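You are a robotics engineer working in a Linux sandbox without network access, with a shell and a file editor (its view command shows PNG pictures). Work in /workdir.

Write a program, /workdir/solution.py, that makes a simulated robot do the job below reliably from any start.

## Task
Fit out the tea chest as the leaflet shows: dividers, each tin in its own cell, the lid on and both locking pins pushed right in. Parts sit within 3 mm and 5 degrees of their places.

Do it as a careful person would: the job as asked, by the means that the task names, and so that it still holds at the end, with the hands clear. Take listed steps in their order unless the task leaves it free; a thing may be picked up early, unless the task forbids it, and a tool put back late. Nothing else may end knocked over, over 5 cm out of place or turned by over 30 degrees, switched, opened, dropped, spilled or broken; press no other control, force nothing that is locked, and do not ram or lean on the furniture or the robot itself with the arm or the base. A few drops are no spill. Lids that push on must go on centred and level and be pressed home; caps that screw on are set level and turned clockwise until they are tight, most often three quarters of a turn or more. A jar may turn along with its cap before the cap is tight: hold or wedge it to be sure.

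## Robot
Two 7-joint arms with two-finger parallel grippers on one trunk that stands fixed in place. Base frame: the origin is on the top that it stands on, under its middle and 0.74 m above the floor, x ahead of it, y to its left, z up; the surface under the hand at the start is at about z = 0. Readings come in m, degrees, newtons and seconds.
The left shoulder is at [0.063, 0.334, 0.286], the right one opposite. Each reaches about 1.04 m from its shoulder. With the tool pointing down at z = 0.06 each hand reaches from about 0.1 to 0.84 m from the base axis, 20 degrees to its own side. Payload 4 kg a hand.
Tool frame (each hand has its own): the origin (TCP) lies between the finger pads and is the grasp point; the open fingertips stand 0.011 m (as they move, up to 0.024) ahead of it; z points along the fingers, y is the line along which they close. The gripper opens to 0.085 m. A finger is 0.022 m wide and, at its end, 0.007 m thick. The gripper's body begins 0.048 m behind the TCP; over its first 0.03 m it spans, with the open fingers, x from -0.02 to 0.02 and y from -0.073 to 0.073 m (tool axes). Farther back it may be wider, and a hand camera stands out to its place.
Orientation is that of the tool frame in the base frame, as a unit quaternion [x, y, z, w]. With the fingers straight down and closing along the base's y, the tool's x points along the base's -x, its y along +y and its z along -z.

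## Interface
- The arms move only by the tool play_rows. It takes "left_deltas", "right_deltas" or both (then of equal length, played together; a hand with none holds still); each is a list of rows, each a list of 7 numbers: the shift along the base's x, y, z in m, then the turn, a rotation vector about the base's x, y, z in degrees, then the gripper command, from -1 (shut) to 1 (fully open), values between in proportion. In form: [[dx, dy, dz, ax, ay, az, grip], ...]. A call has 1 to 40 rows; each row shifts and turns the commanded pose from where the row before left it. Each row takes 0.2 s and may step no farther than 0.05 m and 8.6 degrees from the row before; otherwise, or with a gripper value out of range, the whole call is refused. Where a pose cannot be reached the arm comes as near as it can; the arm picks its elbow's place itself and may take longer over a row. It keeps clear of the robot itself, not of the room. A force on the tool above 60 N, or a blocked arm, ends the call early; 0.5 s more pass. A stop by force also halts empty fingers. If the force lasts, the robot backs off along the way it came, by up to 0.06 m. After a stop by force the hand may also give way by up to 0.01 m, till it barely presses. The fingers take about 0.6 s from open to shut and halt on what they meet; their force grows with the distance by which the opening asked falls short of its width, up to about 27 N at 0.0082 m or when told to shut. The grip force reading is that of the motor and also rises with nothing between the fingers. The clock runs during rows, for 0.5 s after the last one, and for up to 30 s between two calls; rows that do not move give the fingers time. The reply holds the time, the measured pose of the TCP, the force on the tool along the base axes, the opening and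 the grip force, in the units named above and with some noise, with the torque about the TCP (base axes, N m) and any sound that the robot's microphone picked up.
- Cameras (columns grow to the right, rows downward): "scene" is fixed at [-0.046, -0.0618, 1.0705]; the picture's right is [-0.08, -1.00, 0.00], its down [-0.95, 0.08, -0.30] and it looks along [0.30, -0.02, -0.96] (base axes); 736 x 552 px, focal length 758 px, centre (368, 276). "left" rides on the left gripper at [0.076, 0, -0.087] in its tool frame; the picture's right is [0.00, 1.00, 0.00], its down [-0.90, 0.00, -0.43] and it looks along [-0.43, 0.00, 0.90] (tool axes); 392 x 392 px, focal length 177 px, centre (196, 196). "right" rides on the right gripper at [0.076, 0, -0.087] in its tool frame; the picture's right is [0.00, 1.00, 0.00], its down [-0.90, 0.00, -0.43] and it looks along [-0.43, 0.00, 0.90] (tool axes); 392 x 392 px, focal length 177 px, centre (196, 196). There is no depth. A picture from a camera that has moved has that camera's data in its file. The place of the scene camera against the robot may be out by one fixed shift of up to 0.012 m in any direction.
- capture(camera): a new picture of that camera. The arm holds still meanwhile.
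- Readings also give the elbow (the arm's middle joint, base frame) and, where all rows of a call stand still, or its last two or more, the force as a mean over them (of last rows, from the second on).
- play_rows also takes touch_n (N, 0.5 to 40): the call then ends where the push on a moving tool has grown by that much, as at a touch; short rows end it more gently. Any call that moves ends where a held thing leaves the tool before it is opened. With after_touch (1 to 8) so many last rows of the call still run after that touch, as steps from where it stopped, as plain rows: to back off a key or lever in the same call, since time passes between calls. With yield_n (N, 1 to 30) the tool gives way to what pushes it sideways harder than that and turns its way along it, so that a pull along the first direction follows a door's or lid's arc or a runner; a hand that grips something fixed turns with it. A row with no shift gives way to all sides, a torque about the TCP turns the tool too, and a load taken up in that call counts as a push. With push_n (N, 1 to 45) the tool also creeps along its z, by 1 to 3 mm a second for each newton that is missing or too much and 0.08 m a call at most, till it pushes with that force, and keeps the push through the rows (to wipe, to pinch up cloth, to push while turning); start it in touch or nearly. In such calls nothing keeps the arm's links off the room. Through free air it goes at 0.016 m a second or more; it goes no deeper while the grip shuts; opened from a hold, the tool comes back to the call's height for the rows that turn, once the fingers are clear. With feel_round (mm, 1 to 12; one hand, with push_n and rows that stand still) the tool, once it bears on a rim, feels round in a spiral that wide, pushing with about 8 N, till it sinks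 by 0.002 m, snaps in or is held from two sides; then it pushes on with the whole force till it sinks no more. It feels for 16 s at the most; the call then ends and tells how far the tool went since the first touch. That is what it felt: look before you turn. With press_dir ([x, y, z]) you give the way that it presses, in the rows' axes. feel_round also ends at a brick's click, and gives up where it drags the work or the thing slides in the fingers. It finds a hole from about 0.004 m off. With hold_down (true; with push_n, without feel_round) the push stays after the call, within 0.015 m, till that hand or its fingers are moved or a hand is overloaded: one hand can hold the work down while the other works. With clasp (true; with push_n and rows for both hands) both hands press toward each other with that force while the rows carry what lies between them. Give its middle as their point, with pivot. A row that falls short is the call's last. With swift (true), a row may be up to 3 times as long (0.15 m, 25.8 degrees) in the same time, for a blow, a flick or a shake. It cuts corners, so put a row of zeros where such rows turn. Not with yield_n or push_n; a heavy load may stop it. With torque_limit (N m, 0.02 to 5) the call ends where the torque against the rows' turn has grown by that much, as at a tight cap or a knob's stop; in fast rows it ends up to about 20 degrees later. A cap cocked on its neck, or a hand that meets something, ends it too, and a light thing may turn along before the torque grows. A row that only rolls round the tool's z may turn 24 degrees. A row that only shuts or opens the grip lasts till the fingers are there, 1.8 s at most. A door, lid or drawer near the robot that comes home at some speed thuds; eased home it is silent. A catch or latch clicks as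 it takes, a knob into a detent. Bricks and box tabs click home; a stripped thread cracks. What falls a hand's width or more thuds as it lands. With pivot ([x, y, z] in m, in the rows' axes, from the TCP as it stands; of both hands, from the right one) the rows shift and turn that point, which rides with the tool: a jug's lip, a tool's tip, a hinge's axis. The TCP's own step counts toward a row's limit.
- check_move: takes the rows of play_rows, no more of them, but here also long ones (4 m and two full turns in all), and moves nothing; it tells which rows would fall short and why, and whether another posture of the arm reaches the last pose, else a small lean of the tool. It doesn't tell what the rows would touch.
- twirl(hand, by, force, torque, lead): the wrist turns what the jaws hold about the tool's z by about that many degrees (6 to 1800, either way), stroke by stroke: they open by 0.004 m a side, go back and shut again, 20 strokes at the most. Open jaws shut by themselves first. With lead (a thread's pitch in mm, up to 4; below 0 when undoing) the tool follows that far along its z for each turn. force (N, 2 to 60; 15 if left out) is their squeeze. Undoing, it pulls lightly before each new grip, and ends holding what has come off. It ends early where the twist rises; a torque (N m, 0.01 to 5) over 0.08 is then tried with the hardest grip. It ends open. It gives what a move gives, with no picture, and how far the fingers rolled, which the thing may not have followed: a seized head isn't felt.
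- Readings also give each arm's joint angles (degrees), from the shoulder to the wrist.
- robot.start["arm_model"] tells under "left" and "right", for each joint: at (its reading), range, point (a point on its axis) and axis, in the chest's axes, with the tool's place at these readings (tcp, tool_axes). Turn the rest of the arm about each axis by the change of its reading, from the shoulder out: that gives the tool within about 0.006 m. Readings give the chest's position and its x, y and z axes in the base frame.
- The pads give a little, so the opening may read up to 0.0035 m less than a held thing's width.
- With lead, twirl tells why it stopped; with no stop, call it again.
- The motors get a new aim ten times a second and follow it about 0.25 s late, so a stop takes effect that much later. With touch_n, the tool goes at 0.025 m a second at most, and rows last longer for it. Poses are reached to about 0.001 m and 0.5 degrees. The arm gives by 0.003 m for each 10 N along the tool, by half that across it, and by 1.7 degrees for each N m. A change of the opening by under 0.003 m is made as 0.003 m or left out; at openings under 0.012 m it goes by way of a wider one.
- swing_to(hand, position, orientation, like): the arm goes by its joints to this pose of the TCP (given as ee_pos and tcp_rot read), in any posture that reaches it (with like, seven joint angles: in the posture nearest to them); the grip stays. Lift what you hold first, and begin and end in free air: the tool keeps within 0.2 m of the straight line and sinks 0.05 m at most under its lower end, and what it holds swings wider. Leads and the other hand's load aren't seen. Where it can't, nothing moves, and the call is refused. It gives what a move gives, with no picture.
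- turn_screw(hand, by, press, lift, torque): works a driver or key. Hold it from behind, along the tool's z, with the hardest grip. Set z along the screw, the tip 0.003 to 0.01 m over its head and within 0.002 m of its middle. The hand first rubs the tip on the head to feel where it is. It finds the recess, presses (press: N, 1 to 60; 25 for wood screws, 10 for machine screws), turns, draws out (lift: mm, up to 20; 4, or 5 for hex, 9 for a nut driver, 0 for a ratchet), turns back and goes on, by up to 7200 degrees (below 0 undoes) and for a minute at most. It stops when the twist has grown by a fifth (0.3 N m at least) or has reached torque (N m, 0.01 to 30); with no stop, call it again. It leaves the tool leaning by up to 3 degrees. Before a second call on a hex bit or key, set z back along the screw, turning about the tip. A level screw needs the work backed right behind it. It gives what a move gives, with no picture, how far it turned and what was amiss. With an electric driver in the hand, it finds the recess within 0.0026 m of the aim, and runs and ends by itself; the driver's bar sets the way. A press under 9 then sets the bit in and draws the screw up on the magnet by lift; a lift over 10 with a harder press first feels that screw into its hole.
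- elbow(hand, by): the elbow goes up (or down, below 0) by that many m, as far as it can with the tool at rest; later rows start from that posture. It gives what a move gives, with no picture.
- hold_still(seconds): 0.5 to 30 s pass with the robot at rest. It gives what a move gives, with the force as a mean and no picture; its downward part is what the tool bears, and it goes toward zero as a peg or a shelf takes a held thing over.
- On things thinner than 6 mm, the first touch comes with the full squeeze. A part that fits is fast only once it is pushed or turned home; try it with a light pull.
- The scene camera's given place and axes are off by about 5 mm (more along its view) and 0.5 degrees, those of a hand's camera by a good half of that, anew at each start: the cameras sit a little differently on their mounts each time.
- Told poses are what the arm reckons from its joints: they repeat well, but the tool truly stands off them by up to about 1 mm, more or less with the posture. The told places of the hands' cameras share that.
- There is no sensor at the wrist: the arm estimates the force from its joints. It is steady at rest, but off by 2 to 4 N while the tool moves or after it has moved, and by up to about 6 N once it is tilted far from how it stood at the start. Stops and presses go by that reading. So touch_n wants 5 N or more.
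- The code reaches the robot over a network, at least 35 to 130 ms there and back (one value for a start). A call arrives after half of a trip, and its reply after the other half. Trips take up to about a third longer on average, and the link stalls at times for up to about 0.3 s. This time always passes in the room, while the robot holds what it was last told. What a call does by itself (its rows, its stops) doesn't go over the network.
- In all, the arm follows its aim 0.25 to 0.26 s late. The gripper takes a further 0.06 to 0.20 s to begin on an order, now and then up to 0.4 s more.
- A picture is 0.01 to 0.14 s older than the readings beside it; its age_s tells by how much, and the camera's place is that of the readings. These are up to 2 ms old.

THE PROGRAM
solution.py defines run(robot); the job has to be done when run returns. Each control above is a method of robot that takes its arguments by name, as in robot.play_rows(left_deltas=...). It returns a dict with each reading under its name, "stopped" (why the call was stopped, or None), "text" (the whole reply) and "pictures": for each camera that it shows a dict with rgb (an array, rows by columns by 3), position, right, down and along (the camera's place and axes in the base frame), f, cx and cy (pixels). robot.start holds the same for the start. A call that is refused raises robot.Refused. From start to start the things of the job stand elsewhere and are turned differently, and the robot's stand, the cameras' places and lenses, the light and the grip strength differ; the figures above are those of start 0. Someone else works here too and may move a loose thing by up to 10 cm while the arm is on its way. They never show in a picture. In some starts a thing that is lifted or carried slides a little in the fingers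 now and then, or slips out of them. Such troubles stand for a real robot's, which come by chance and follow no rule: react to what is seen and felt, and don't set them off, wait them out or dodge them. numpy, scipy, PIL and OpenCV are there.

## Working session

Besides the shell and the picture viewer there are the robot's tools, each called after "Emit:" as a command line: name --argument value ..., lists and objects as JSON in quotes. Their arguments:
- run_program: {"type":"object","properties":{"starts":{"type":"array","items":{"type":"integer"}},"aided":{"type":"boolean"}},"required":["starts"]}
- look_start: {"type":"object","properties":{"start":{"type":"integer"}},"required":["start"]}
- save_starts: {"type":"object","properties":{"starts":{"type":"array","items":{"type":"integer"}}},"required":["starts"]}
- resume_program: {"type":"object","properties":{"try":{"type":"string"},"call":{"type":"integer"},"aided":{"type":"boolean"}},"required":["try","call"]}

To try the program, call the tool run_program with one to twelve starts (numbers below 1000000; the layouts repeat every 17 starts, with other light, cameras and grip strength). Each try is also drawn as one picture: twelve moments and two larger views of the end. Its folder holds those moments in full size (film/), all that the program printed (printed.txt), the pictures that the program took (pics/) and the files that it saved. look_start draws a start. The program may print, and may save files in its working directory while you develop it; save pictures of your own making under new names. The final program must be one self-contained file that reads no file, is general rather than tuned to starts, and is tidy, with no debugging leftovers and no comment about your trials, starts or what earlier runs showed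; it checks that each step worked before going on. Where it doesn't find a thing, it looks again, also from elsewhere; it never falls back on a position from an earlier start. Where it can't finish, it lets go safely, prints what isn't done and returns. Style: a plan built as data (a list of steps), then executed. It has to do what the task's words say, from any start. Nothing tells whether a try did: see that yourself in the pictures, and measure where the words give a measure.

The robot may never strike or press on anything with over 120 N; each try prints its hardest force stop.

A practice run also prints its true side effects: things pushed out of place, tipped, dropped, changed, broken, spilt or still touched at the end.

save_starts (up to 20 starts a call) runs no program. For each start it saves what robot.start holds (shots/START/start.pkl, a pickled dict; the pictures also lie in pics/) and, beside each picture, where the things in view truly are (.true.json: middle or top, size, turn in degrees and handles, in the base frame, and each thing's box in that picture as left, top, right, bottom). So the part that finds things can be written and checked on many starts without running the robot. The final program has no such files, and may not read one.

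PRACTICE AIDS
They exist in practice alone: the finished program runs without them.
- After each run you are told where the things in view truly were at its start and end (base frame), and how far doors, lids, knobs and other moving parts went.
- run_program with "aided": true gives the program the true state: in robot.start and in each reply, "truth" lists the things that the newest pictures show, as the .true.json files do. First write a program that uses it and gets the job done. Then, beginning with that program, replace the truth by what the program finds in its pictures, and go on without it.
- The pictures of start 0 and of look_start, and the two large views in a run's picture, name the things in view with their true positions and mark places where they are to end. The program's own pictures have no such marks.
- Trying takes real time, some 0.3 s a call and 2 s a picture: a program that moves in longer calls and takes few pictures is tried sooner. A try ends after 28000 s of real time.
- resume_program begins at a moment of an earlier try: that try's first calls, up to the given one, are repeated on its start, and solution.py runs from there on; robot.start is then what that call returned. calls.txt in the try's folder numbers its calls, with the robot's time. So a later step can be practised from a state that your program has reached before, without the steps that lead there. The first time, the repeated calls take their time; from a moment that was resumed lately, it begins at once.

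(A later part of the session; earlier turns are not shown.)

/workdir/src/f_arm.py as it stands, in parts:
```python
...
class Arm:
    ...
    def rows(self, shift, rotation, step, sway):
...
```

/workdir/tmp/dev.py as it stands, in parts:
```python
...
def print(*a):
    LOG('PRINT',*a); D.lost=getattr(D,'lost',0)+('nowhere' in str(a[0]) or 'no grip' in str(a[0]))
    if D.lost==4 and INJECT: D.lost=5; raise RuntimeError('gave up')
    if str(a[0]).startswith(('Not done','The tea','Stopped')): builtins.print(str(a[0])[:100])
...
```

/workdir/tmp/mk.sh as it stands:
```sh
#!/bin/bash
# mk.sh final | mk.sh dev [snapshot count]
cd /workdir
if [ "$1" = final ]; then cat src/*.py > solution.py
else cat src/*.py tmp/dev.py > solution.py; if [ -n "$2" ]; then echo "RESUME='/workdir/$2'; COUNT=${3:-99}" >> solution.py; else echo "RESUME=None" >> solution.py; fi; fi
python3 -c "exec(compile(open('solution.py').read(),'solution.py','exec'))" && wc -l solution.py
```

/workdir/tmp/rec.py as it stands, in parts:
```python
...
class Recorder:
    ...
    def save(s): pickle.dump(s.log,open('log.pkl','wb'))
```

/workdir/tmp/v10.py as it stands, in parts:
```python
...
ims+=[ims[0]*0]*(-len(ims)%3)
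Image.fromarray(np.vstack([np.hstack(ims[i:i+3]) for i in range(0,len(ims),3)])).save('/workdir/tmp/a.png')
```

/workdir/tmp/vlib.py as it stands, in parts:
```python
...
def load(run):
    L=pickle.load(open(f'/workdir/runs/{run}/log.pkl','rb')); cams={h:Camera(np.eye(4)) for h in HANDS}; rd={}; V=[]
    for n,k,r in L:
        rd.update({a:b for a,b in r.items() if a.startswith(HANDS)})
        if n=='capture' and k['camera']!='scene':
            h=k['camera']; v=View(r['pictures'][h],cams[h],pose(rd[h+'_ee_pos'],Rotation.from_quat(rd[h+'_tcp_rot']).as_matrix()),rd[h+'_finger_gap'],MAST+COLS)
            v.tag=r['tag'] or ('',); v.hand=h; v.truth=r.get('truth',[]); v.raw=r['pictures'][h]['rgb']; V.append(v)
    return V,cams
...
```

Emit:
resume_program --try "023_start127" --call 673 --aided true

```text
start 127: the program ran to its end; ended at 1699 s after 88 calls; force stops 0; side effects: none; picture: runs/024_start127/film.png
truly, at the start (base frame, m): long divider middle [0.163, -0.311, 0.029], turned -92.0 degrees; short divider middle [0.253, -0.313, 0.029], turned -92.0 degrees; long divider middle [0.208, -0.312, 0.029], turned -92.0 degrees; short divider middle [0.298, -0.315, 0.029], turned -92.0 degrees; red tea tin middle [0.364, -0.399, 0.041], turned 33.0 degrees; blue tea tin middle [0.224, 0.105, 0.041], turned -90.0 degrees; yellow tea tin middle [0.221, -0.491, 0.041], turned -88.0 degrees; green tea tin middle [0.146, 0.126, 0.041], turned -169.0 degrees; black tea tin middle [0.156, -0.438, 0.041], turned -146.0 degrees; orange tea tin middle [0.067, 0.221, 0.019], turned -80.0 degrees; purple tea tin middle [0.405, 0.112, 0.034], turned -70.0 degrees; white tea tin middle [0.001, 0.211, 0.032], turned -22.0 degrees; pink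 tea tin middle [0.294, 0.047, 0.035], turned 179.0 degrees; chest lid middle [0.294, 0.25, 0.044], turned -90.0 degrees; locking pin middle [0.354, -0.285, 0.019], turned 88.0 degrees; locking pin middle [0.352, -0.342, 0.019], turned -92.0 degrees
truly, at the end (base frame, m): long divider middle [0.212, -0.075, 0.03], turned 90.0 degrees; short divider middle [0.234, -0.048, 0.03], turned -180.0 degrees; long divider middle [0.256, -0.075, 0.03], turned -90.0 degrees; short divider middle [0.234, -0.102, 0.03], turned 180.0 degrees; red tea tin middle [0.278, -0.02, 0.042], turned 88.0 degrees; blue tea tin middle [0.279, -0.075, 0.042], turned 90.0 degrees; yellow tea tin middle [0.278, -0.13, 0.042], turned -90.0 degrees; green tea tin middle [0.233, -0.02, 0.042], turned 89.0 degrees; black tea tin middle [0.234, -0.076, 0.042], turned 90.0 degrees; orange tea tin middle [0.234, -0.13, 0.042], turned -90.0 degrees; purple tea tin middle [0.405, 0.112, 0.034], turned -70.0 degrees; white tea tin middle [-0.002, 0.214, 0.032], turned -16.0 degrees; pink tea tin middle [0.294, 0.047, 0.035], turned 179.0 degrees; chest lid middle [0.294, 0.25, 0.044], turned -90.0 degrees; locking pin middle [0.354, -0.285, 0.019], turned 88.0 degrees; locking pin middle [0.352, -0.342, 0.019], turned -92.0 degrees
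calls 761 t 1699 cpu 25 rss 184 real 1193
```

```bash
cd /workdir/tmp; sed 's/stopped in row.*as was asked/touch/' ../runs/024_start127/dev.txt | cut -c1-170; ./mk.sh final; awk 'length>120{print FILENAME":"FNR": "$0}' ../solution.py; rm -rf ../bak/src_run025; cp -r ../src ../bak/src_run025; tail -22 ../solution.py
```

```text
[673 0s c1] ===== black tin
[683 1528s c4] locate [ 72.9 105.6  31.5] y48.7 t180.0 2 views merit 0.37 | truth d=[-0.1  0.6 -0.5] y49.0 t180
[683 1528s c13] choose right cost 5.4 tilts 45/45 w37 open55 drop0 home=False [ 372.8 -149.7   23.5] y26.6 t90.0 
[694 1560s c13] grasped gap 36.8 held-nominal [ 0.2  0.  -0.1] | truth d=[ 0.1 -0.6 -0.5] y49.0 t180
[700 1578s c14]    stop: touch [ 372.5 -128.2   39.4] F [-1.3, -0.7, 2.0] touch 8
[703 1583s c14] put_down [ 372.6 -150.1   23.7] y100.3 t89.8 | truth d=[ 0.6 -0.1 -0.3] y90.0 t90
[710 1597s c15]   chest moved [-0.9  0.9] 0.3 2 views
[712 1601s c17] locate [ 372.4 -149.8   23.5] y35.9 t90.0 3 views merit 0.46 | truth d=[ 0.4  0.2 -0.5] y90.0 t90
[712 1601s c18] choose right cost 5.1 tilts 45/45 w37 open55 drop0 home=False [ 372.8 -149.7   31.5] y-90.0 t0.0 
[720 1620s c19] grasped gap 36.8 held-nominal [0.1 0.  0.1] | truth d=[ 0.1  0.3 -0.5] y8.0 t90
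[726 1637s c19]    stop: touch [ 372.6 -133.9   53.5] F [-0.8, -0.4, 1.3] touch 8
[729 1641s c19] put_down [ 372.6 -149.9   31.7] y-90.0 t0.2 | truth d=[-0.4 -0.9 -0.3] y90.0 t0
[736 1653s c20]   chest moved [ 0.8 -0.4] -0.3 2 views
[736 1653s c20] locate [ 373.  -149.5   31.5] y90.3 t0.0 2 views merit 0.35 | truth d=[ 0.  -0.5 -0.5] y90.0 t0
[736 1653s c22] choose left cost 3.6 tilts 0/0 w37 open55 drop12 home=True [233.5 -74.4  41.5] y89.8 t0.0 
[746 1678s c23] grasped gap 36.8 held-nominal [ 0.4  0.  -0.1] | truth d=[-0.2  0.3 -0.5] y90.0 t0
[754 1690s c24]   stroke True sway 0.0 part-goal [-0.3 -0.7 11.9] F [ 0.1  1.1 -0.1] gap 36.8
[761 1699s c25]   shortfall 1.5 [ 0.1 -0.4  0. ] [ 0.  0. -0.] | truth d=[-0.3  1.1 -0.5] y90.0 t0
[761 1699s c25] confirm True
[761 1699s c25] fit_in black tin True
2489 solution.py
            except self.troubles as trouble:
                print(f"{part.name}: {trouble}")
            if self.bench.surveys > surveys + SEARCHES:
                break
        return False


def run(robot):
    bench = Bench(robot)
    fitter = Fitter(bench)
    to_do = bench.parts + [part for part in bench.parts if part.name in LOOK_AGAIN]
    try:
        bench.take_stock()
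        while to_do and fitter.fit_in(to_do[0]):
            to_do.pop(0)
    except fitter.troubles as trouble:
        print(f"Stopped: {trouble}")
    for arm in bench.arms:
        with suppress(*fitter.troubles):
            bench.park(arm)
    names = dict.fromkeys(part.name for part in to_do)
    print("Not done: " + ", ".join(names) if names else "The tea chest is fitted out.")
```

Emit:
run_program --starts '[129,130,131,132,133,134,135,136]' --aided false

```text
start 129: the program ran to its end; ended at 1291 s after 632 calls; force stops 0; side effects: none; picture: runs/025_start129/film.png
truly, at the start (base frame, m): long divider middle [0.268, -0.092, 0.029], turned -92.0 degrees; short divider middle [0.358, -0.095, 0.029], turned -92.0 degrees; long divider middle [0.313, -0.093, 0.029], turned -92.0 degrees; short divider middle [0.403, -0.097, 0.029], turned -92.0 degrees; red tea tin middle [0.45, -0.204, 0.041], turned 169.0 degrees; blue tea tin middle [0.324, 0.305, 0.041], turned -90.0 degrees; yellow tea tin middle [0.353, -0.238, 0.041], turned -92.0 degrees; green tea tin middle [0.23, 0.321, 0.041], turned 149.0 degrees; black tea tin middle [0.091, -0.205, 0.032], turned 167.0 degrees; orange tea tin middle [0.268, 0.405, 0.041], turned 14.0 degrees; purple tea tin middle [0.454, 0.305, 0.041], turned -90.0 degrees; white tea tin middle [0.205, 0.501, 0.036], turned 174.0 degrees; pink tea tin middle [0.389, 0.305, 0.041], turned -90.0 degrees; chest lid middle [0.394, 0.45, 0.044], turned -90.0 degrees; locking pin middle [0.46, -0.067, 0.019], turned 88.0 degrees; locking pin middle [0.457, -0.125, 0.019], turned -92.0 degrees
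truly, at the end (base frame, m): chest lid middle [0.334, 0.125, 0.075], turned 90.0 degrees; locking pin middle [0.334, 0.029, 0.048], turned -90.0 degrees
The tea chest is fitted out.

start 130: the program ran to its end; ended at 1227 s after 615 calls; force stops 0; side effects: none; picture: runs/025_start130/film.png
truly, at the start (base frame, m): long divider middle [0.241, -0.197, 0.029], turned -90.0 degrees; short divider middle [0.331, -0.198, 0.029], turned -90.0 degrees; long divider middle [0.286, -0.198, 0.029], turned -90.0 degrees; short divider middle [0.376, -0.198, 0.029], turned -90.0 degrees; red tea tin middle [0.427, -0.314, 0.041], turned 99.0 degrees; blue tea tin middle [0.324, 0.205, 0.041], turned -90.0 degrees; yellow tea tin middle [0.331, -0.325, 0.041], turned -130.0 degrees; green tea tin middle [0.167, 0.245, 0.032], turned 92.0 degrees; black tea tin middle [0.241, -0.326, 0.041], turned 127.0 degrees; orange tea tin middle [0.197, 0.345, 0.032], turned -32.0 degrees; purple tea tin middle [0.476, 0.202, 0.041], turned -62.0 degrees; white tea tin middle [0.257, 0.459, 0.038], turned 121.0 degrees; pink tea tin middle [0.389, 0.205, 0.041], turned -90.0 degrees; chest lid middle [0.408, 0.383, 0.044], turned -112.0 degrees; locking pin middle [0.431, -0.167, 0.019], turned 90.0 degrees; locking pin middle [0.43, -0.224, 0.019], turned -90.0 degrees
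truly, at the end (base frame, m): chest lid middle [0.333, 0.026, 0.075], turned 90.0 degrees; locking pin middle [0.332, -0.07, 0.048], turned -91.0 degrees; locking pin middle [0.333, 0.121, 0.048], turned 90.0 degrees
The tea chest is fitted out.

start 131: the program ran to its end; ended at 1643 s after 757 calls; force stops 0; side effects: none; picture: runs/025_start131/film.png
truly, at the start (base frame, m): long divider middle [0.263, -0.404, 0.029], turned -92.0 degrees; short divider middle [0.352, -0.407, 0.029], turned -92.0 degrees; long divider middle [0.307, -0.406, 0.029], turned -92.0 degrees; short divider middle [0.397, -0.409, 0.029], turned -92.0 degrees; red tea tin middle [0.449, -0.54, 0.041], turned -135.0 degrees; blue tea tin middle [0.324, 0.005, 0.041], turned -90.0 degrees; yellow tea tin middle [0.347, -0.55, 0.041], turned -92.0 degrees; green tea tin middle [0.211, 0.041, 0.037], turned -50.0 degrees; black tea tin middle [0.058, -0.431, 0.032], turned -8.0 degrees; orange tea tin middle [0.127, 0.098, 0.032], turned 165.0 degrees; purple tea tin middle [0.453, -0.024, 0.041], turned 39.0 degrees; white tea tin middle [0.196, 0.283, 0.019], turned 46.0 degrees; pink tea tin middle [0.389, 0.005, 0.041], turned -90.0 degrees; chest lid middle [0.37, 0.166, 0.044], turned 91.0 degrees; locking pin middle [0.454, -0.379, 0.019], turned 88.0 degrees; locking pin middle [0.451, -0.437, 0.019], turned -92.0 degrees
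truly, at the end (base frame, m): chest lid middle [0.334, -0.172, 0.075], turned 90.0 degrees; locking pin middle [0.334, -0.077, 0.048], turned 90.0 degrees; locking pin middle [0.334, -0.267, 0.048], turned -90.0 degrees
yellow tin: it is no longer where it was
The tea chest is fitted out.

start 132: the program ran to its end; ended at 1472 s after 723 calls; force stops 0; side effects: none; picture: runs/025_start132/film.png
truly, at the start (base frame, m): long divider middle [0.25, -0.197, 0.029], turned -90.0 degrees; short divider middle [0.34, -0.196, 0.029], turned -90.0 degrees; long divider middle [0.295, -0.196, 0.029], turned -90.0 degrees; short divider middle [0.385, -0.196, 0.029], turned -90.0 degrees; red tea tin middle [0.408, -0.365, 0.041], turned -57.0 degrees; blue tea tin middle [0.318, 0.233, 0.041], turned -32.0 degrees; yellow tea tin middle [0.321, -0.35, 0.041], turned -83.0 degrees; green tea tin middle [0.203, 0.233, 0.019], turned -61.0 degrees; black tea tin middle [0.113, -0.209, 0.032], turned 55.0 degrees; purple tea tin middle [0.466, 0.155, 0.024], turned 92.0 degrees; white tea tin middle [0.262, 0.422, 0.041], turned -163.0 degrees; pink tea tin middle [0.41, 0.242, 0.041], turned -91.0 degrees; chest lid middle [0.418, 0.387, 0.044], turned -91.0 degrees; locking pin middle [0.44, -0.164, 0.019], turned 90.0 degrees; locking pin middle [0.44, -0.222, 0.019], turned -90.0 degrees; leaflet middle [0.628, 0.044, 0.133], turned -88.0 degrees
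truly, at the end (base frame, m): chest lid middle [0.334, 0.026, 0.075], turned -90.0 degrees; locking pin middle [0.334, 0.121, 0.048], turned 91.0 degrees
The tea chest is fitted out.

start 133: the program ran to its end; ended at 1229 s after 613 calls; force stops 0; side effects: none; picture: runs/025_start133/film.png
truly, at the start (base frame, m): long divider middle [0.27, -0.433, 0.029], turned -87.0 degrees; short divider middle [0.36, -0.429, 0.029], turned -87.0 degrees; long divider middle [0.315, -0.431, 0.029], turned -87.0 degrees; short divider middle [0.405, -0.427, 0.029], turned -87.0 degrees; red tea tin middle [0.482, -0.532, 0.041], turned 28.0 degrees; blue tea tin middle [0.329, 0.015, 0.041], turned -89.0 degrees; yellow tea tin middle [0.38, -0.538, 0.041], turned 49.0 degrees; green tea tin middle [0.263, 0.035, 0.041], turned -89.0 degrees; black tea tin middle [0.17, -0.499, 0.032], turned 45.0 degrees; orange tea tin middle [0.154, 0.063, 0.032], turned -14.0 degrees; purple tea tin middle [0.466, -0.012, 0.041], turned 13.0 degrees; white tea tin middle [0.099, 0.197, 0.032], turned 79.0 degrees; pink tea tin middle [0.394, 0.016, 0.041], turned -89.0 degrees; chest lid middle [0.431, 0.178, 0.044], turned 23.0 degrees; locking pin middle [0.458, -0.392, 0.019], turned 93.0 degrees; locking pin middle [0.461, -0.45, 0.019], turned -87.0 degrees
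truly, at the end (base frame, m): chest lid middle [0.334, -0.174, 0.075], turned -90.0 degrees; locking pin middle [0.334, -0.079, 0.048], turned 91.0 degrees
The tea chest is fitted out.

start 134: the program ran to its end; ended at 1686 s after 826 calls; force stops 0; side effects: none; picture: runs/025_start134/film.png
truly, at the start (base frame, m): long divider middle [0.218, -0.375, 0.029], turned -86.0 degrees; short divider middle [0.308, -0.369, 0.029], turned -86.0 degrees; long divider middle [0.263, -0.372, 0.029], turned -86.0 degrees; short divider middle [0.353, -0.365, 0.029], turned -86.0 degrees; red tea tin middle [0.448, -0.589, 0.019], turned -144.0 degrees; blue tea tin middle [0.275, 0.045, 0.041], turned -91.0 degrees; yellow tea tin middle [0.344, -0.517, 0.041], turned 90.0 degrees; green tea tin middle [0.133, 0.097, 0.019], turned -124.0 degrees; black tea tin middle [0.07, -0.438, 0.032], turned 50.0 degrees; orange tea tin middle [0.101, 0.146, 0.032], turned -128.0 degrees; purple tea tin middle [0.405, 0.042, 0.041], turned -91.0 degrees; white tea tin middle [0.166, 0.341, 0.032], turned 2.0 degrees; pink tea tin middle [0.34, 0.044, 0.041], turned -91.0 degrees; chest lid middle [0.348, 0.188, 0.044], turned -91.0 degrees; locking pin middle [0.405, -0.33, 0.019], turned 94.0 degrees; locking pin middle [0.409, -0.387, 0.019], turned -86.0 degrees
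truly, at the end (base frame, m): chest lid middle [0.284, -0.124, 0.075], turned -90.0 degrees; locking pin middle [0.285, -0.029, 0.048], turned 90.0 degrees; locking pin middle [0.284, -0.22, 0.048], turned -90.0 degrees
right pin: it slipped out of the fingers
The tea chest is fitted out.

start 135: the program ran to its end; ended at 1360 s after 647 calls; force stops 0; side effects: none; picture: runs/025_start135/film.png
truly, at the start (base frame, m): long divider middle [0.237, -0.411, 0.029], turned -89.0 degrees; short divider middle [0.327, -0.41, 0.029], turned -89.0 degrees; long divider middle [0.282, -0.41, 0.029], turned -89.0 degrees; short divider middle [0.372, -0.409, 0.029], turned -89.0 degrees; red tea tin middle [0.421, -0.575, 0.041], turned 120.0 degrees; blue tea tin middle [0.333, -0.044, 0.038], turned -103.0 degrees; yellow tea tin middle [0.309, -0.587, 0.041], turned 179.0 degrees; green tea tin middle [0.131, 0.042, 0.032], turned -127.0 degrees; black tea tin middle [0.182, -0.514, 0.035], turned 79.0 degrees; orange tea tin middle [0.145, 0.116, 0.032], turned -13.0 degrees; purple tea tin middle [0.484, 0.02, 0.041], turned 81.0 degrees; white tea tin middle [0.137, 0.212, 0.032], turned -98.0 degrees; pink tea tin middle [0.409, 0.01, 0.041], turned -92.0 degrees; chest lid middle [0.418, 0.155, 0.044], turned -92.0 degrees; locking pin middle [0.427, -0.376, 0.019], turned 91.0 degrees; locking pin middle [0.428, -0.434, 0.019], turned -89.0 degrees
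truly, at the end (base frame, m): chest lid middle [0.334, -0.173, 0.075], turned 90.0 degrees; locking pin middle [0.335, -0.078, 0.048], turned 90.0 degrees
The tea chest is fitted out.

start 136: the program ran to its end; ended at 1694 s after 794 calls; force stops 0; side effects: none; picture: runs/025_start136/film.png
truly, at the start (base frame, m): long divider middle [0.213, -0.365, 0.029], turned -89.0 degrees; short divider middle [0.303, -0.364, 0.029], turned -89.0 degrees; long divider middle [0.258, -0.364, 0.029], turned -89.0 degrees; short divider middle [0.348, -0.363, 0.029], turned -89.0 degrees; red tea tin middle [0.379, -0.479, 0.041], turned -53.0 degrees; blue tea tin middle [0.3, 0.005, 0.019], turned 2.0 degrees; yellow tea tin middle [0.309, -0.477, 0.041], turned 170.0 degrees; green tea tin middle [0.116, 0.064, 0.032], turned -15.0 degrees; orange tea tin middle [0.065, 0.132, 0.032], turned 180.0 degrees; purple tea tin middle [0.421, 0.071, 0.041], turned -88.0 degrees; white tea tin middle [0.085, 0.225, 0.032], turned -60.0 degrees; pink tea tin middle [0.356, 0.069, 0.041], turned -88.0 degrees; chest lid middle [0.356, 0.214, 0.044], turned -88.0 degrees; locking pin middle [0.403, -0.33, 0.019], turned 91.0 degrees; locking pin middle [0.404, -0.388, 0.019], turned -89.0 degrees; leaflet middle [0.568, -0.093, 0.133], turned -90.0 degrees
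truly, at the end (base frame, m): chest lid middle [0.284, -0.124, 0.075], turned 90.0 degrees; locking pin middle [0.283, -0.219, 0.048], turned -90.0 degrees; locking pin middle [0.284, -0.029, 0.048], turned 90.0 degrees
orange tin: it slipped out of the fingers
black tin: it slipped out of the fingers
lid: it slipped out of the fingers
The tea chest is fitted out.
```

```bash
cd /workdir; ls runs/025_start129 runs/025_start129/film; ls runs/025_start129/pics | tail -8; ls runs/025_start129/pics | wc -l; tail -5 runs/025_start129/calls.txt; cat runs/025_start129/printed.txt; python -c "
from PIL import Image; import glob
for f in sorted(glob.glob('runs/025_start129/film/*.png'))+['runs/025_start129/film.png']: print(f,Image.open(f).size)"; cat $(ls runs/025_start129/pics/*.json | tail -1)
```

```text
runs/025_start129:
calls.txt
film
film.png
pics
printed.txt
solution.py

runs/025_start129/film:
00_0s.png
01_47s.png
02_102s.png
03_149s.png
04_223s.png
05_311s.png
06_438s.png
07_607s.png
08_835s.png
09_979s.png
10_1149s.png
11_1291s.png
677_left.json
677_left.png
681_left.json
681_left.png
684_left.json
684_left.png
686_left.json
686_left.png
326
628 1279.6 s capture
629 1285.7 s swing_to
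630 1285.7 s capture
631 1288.7 s swing_to
632 1291.2 s swing_to
The tea chest is fitted out.
runs/025_start129/film/00_0s.png (640, 400)
runs/025_start129/film/01_47s.png (640, 400)
runs/025_start129/film/02_102s.png (640, 400)
runs/025_start129/film/03_149s.png (640, 400)
runs/025_start129/film/04_223s.png (640, 400)
runs/025_start129/film/05_311s.png (640, 400)
runs/025_start129/film/06_438s.png (640, 400)
runs/025_start129/film/07_607s.png (640, 400)
runs/025_start129/film/08_835s.png (640, 400)
runs/025_start129/film/09_979s.png (640, 400)
runs/025_start129/film/10_1149s.png (640, 400)
runs/025_start129/film/11_1291s.png (640, 400)
runs/025_start129/film.png (1280, 1000)
{"position": [0.2309, 0.0284, 0.1965], "right": [-0.6169, 0.7869, 0.0158], "down": [0.6062, 0.4622, 0.6472], "along": [0.502, 0.4089, -0.7622], "f": 176.7, "cx": 196.0, "cy": 196.0, "age_s": 0.108}
```

View /workdir/runs/025_start136/film.png

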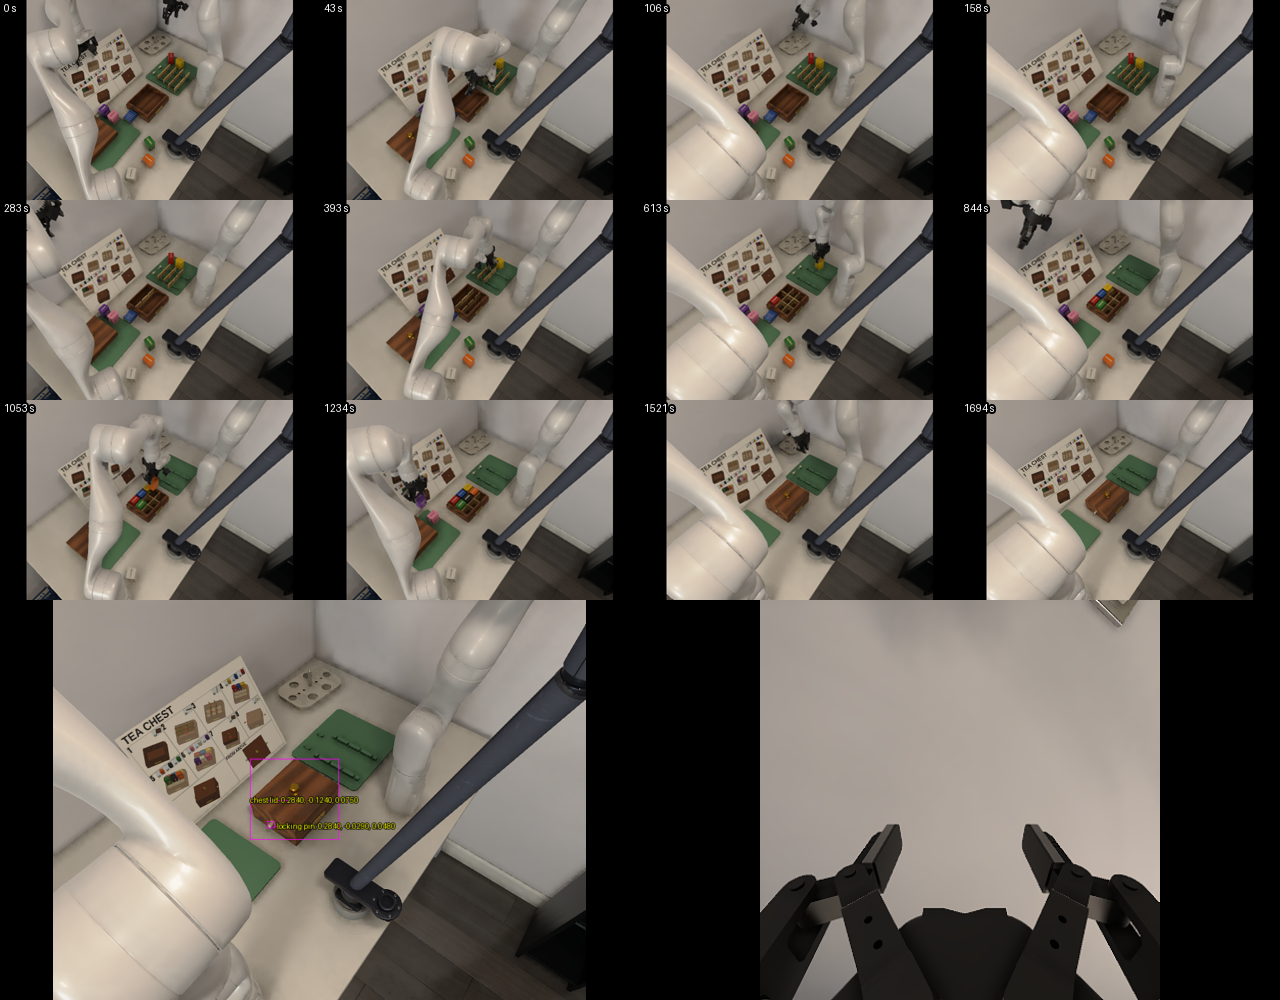

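```bash
cd /workdir/tmp && cat > verify.py <<'EOF'
# verify.py RUN:x:y ... : the filled chest from above (back row on top) and the last views of both pins
import sys,glob,json,numpy as np,cv2
from PIL import Image
HUES={(45,55):0,(45,0):221,(45,-55):48,(0,55):113,(0,-55):21,(-45,55):270,(-45,-55):338}
def project(c,P):
    d=np.asarray(P)-c['position']; z=d@c['along']; return np.stack([c['f']*(d@c['right'])/z+c['cx']-.5,c['f']*(d@c['down'])/z+c['cy']-.5],-1),z
def warp(f,c,origin,right,down,half,size):
    u,v=np.meshgrid(np.linspace(-half[0],half[0],size[0]),np.linspace(-half[1],half[1],size[1]))
    uv,z=project(c,origin+u[...,None]*right+v[...,None]*down); im=np.array(Image.open(f[:-4]+'png').convert('RGB'))
    return cv2.remap(im,uv.astype(np.float32),None,cv2.INTER_CUBIC)
def bright(im): return np.clip((im/np.percentile(im,98))**.7*245,0,255).astype(np.uint8)
X,Y,Z=np.eye(3); rows=[]
for a in sys.argv[1:]:
    run,x,y=a.split(':'); C=np.array([float(x),float(y),0]); F=sorted(glob.glob(f'/workdir/runs/{run}/pics/*_[lr]*.json'),key=lambda f:int(f.split('/')[-1].split('_')[0])); cams=[json.load(open(f)) for f in F]
    full=[]
    for i,(f,c) in enumerate(zip(F,cams)):
        P=np.array([C+(p[0]/1e3,p[1]/1e3,.073) for p in HUES]); uv,z=project(c,P)
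        if i<len(F)/2 or z.min()<.05 or z.max()>.45 or uv.min()<8 or uv.max()>384: continue
        im=cv2.blur(np.array(Image.open(f[:-4]+'png').convert('RGB')),(7,7)).astype(np.float32)/255; h=cv2.cvtColor(im,cv2.COLOR_RGB2HSV)[uv[:,1].astype(int),uv[:,0].astype(int)]
        n=((np.abs((h[:,0]-list(HUES.values())+180)%360-180)<24)&(h[:,1]>.13)).sum()
        w=project(c,C+(-.045,0,.073))[0].astype(int); white=im[w[1],w[0]].min()>.6*np.median(im.max(2)) and np.ptp(im[w[1],w[0]])<.25*im[w[1],w[0]].max()
        full.append((n+white,-round(z.mean(),1),i))
    i=max(full)[2]; tiles=[bright(warp(F[i],cams[i],C+.073*Z,-Y,-X,(.105,.0875),(300,250)))]; cv2.putText(tiles[0],f'{run[-3:]} pic {F[i].split("/")[-1][:4]}',(3,14),0,.5,(0,255,255))
    for s in (1,-1):
        P=C+(0,s*.101,.0486)
        for j in range(len(F)-1,0,-1):
            uv,z=project(cams[j],P); d=np.array(cams[j]['position'])-P
            if .1<z<.26 and (uv>30).all() and uv[0]<360 and uv[1]<270 and s*d[1]>-.012: break
        im=np.array(Image.open(F[j][:-4]+'png').convert('RGB')); t=bright(cv2.resize(cv2.getRectSubPix(im,(56,56),tuple(map(float,uv))),(250,250),interpolation=cv2.INTER_CUBIC))
        cv2.putText(t,f'{"L" if s>0 else "R"} pin, {len(F)-1-j} before last',(3,14),0,.45,(0,255,255)); tiles.append(t)
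    rows.append(np.hstack(tiles))
rows+=[rows[0]*0]*(len(rows)%2)
Image.fromarray(np.vstack([np.hstack(rows[i:i+2]) for i in range(0,len(rows),2)])).save('/workdir/tmp/a.png')
EOF
python verify.py 025_start129:.334:.125 025_start130:.333:.026 025_start131:.334:-.172 025_start132:.334:.026 025_start133:.334:-.174 025_start134:.284:-.124 025_start135:.334:-.173 025_start136:.284:-.124
```

```text
(no output)
```

View /workdir/tmp/a.png

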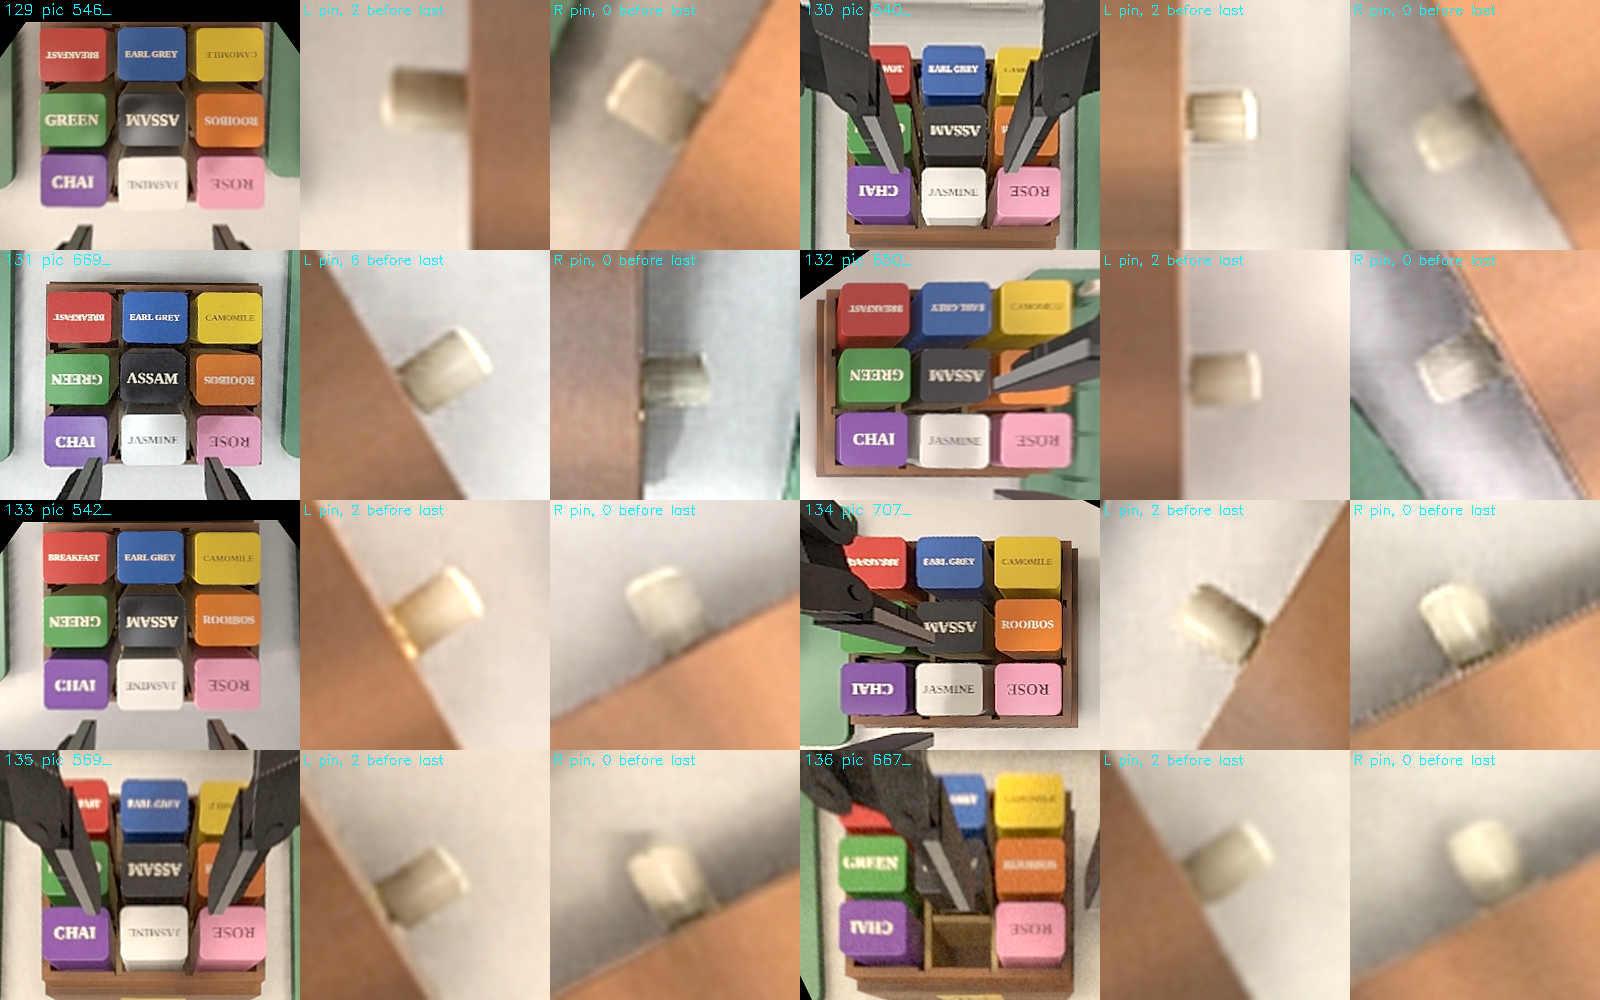

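```bash
cd /workdir && ls runs/025_start136/pics | grep png | tail -40 && cat tmp/verify.py && cmp solution.py <(cat solution.py) && wc -l solution.py && cat runs/025_start136/printed.txt | tail -20
```

```text
683_right.png
691_right.png
693_right.png
700_right.png
703_right.png
708_left.png
710_left.png
716_right.png
727_left.png
729_left.png
734_left.png
741_left.png
743_left.png
746_right.png
756_left.png
759_left.png
762_right.png
765_right.png
771_right.png
780_right.png
782_right.png
786_right.png
788_right.png
790_right.png
794_right.png
797_right.png
800_right.png
803_right.png
813_left.png
823_left.png
825_left.png
830_left.png
832_left.png
835_left.png
839_left.png
842_left.png
845_right.png
847_right.png
850_right.png
853_right.png
# verify.py RUN:x:y ... : the filled chest from above (back row on top) and the last views of both pins
import sys,glob,json,numpy as np,cv2
from PIL import Image
HUES={(45,55):0,(45,0):221,(45,-55):48,(0,55):113,(0,-55):21,(-45,55):270,(-45,-55):338}
def project(c,P):
    d=np.asarray(P)-c['position']; z=d@c['along']; return np.stack([c['f']*(d@c['right'])/z+c['cx']-.5,c['f']*(d@c['down'])/z+c['cy']-.5],-1),z
def warp(f,c,origin,right,down,half,size):
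    u,v=np.meshgrid(np.linspace(-half[0],half[0],size[0]),np.linspace(-half[1],half[1],size[1]))
    uv,z=project(c,origin+u[...,None]*right+v[...,None]*down); im=np.array(Image.open(f[:-4]+'png').convert('RGB'))
    return cv2.remap(im,uv.astype(np.float32),None,cv2.INTER_CUBIC)
def bright(im): return np.clip((im/np.percentile(im,98))**.7*245,0,255).astype(np.uint8)
X,Y,Z=np.eye(3); rows=[]
for a in sys.argv[1:]:
    run,x,y=a.split(':'); C=np.array([float(x),float(y),0]); F=sorted(glob.glob(f'/workdir/runs/{run}/pics/*_[lr]*.json'),key=lambda f:int(f.split('/')[-1].split('_')[0])); cams=[json.load(open(f)) for f in F]
    full=[]
    for i,(f,c) in enumerate(zip(F,cams)):
        P=np.array([C+(p[0]/1e3,p[1]/1e3,.073) for p in HUES]); uv,z=project(c,P)
        if i<len(F)/2 or z.min()<.05 or z.max()>.45 or uv.min()<8 or uv.max()>384: continue
        im=cv2.blur(np.array(Image.open(f[:-4]+'png').convert('RGB')),(7,7)).astype(np.float32)/255; h=cv2.cvtColor(im,cv2.COLOR_RGB2HSV)[uv[:,1].astype(int),uv[:,0].astype(int)]
        n=((np.abs((h[:,0]-list(HUES.values())+180)%360-180)<24)&(h[:,1]>.13)).sum()
        w=project(c,C+(-.045,0,.073))[0].astype(int); white=im[w[1],w[0]].min()>.6*np.median(im.max(2)) and np.ptp(im[w[1],w[0]])<.25*im[w[1],w[0]].max()
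        full.append((n+white,-round(z.mean(),1),i))
    i=max(full)[2]; tiles=[bright(warp(F[i],cams[i],C+.073*Z,-Y,-X,(.105,.0875),(300,250)))]; cv2.putText(tiles[0],f'{run[-3:]} pic {F[i].split("/")[-1][:4]}',(3,14),0,.5,(0,255,255))
    for s in (1,-1):
        P=C+(0,s*.101,.0486)
        for j in range(len(F)-1,0,-1):
            uv,z=project(cams[j],P); d=np.array(cams[j]['position'])-P
            if .1<z<.26 and (uv>30).all() and uv[0]<360 and uv[1]<270 and s*d[1]>-.012: break
        im=np.array(Image.open(F[j][:-4]+'png').convert('RGB')); t=bright(cv2.resize(cv2.getRectSubPix(im,(56,56),tuple(map(float,uv))),(250,250),interpolation=cv2.INTER_CUBIC))
        cv2.putText(t,f'{"L" if s>0 else "R"} pin, {len(F)-1-j} before last',(3,14),0,.45,(0,255,255)); tiles.append(t)
    rows.append(np.hstack(tiles))
rows+=[rows[0]*0]*(len(rows)%2)
Image.fromarray(np.vstack([np.hstack(rows[i:i+2]) for i in range(0,len(rows),2)])).save('/workdir/tmp/a.png')
2489 solution.py
orange tin: it slipped out of the fingers
black tin: it slipped out of the fingers
lid: it slipped out of the fingers
The tea chest is fitted out.
```

```bash
cd /workdir && python3 - <<'E'
import glob,numpy as np,cv2
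from PIL import Image
F=sorted(glob.glob('runs/025_start136/pics/*.png'),key=lambda f:int(f.split('/')[-1].split('_')[0]))
F=[f for f in F if 667<=int(f.split('/')[-1].split('_')[0])<=771 and 'scene' not in f]
T=[]
for f in F:
    im=np.array(Image.open(f).convert('RGB')); im=np.clip((im/np.percentile(im,98))**.7*245,0,255).astype(np.uint8); im=cv2.resize(im,(300,300)); cv2.putText(im,f.split('/')[-1],(3,14),0,.5,(0,255,255)); T.append(im)
while len(T)%6: T.append(T[0]*0)
Image.fromarray(np.vstack([np.hstack(T[i:i+6]) for i in range(0,len(T),6)])).save('tmp/a.png')
E
```

```text
(no output)
```

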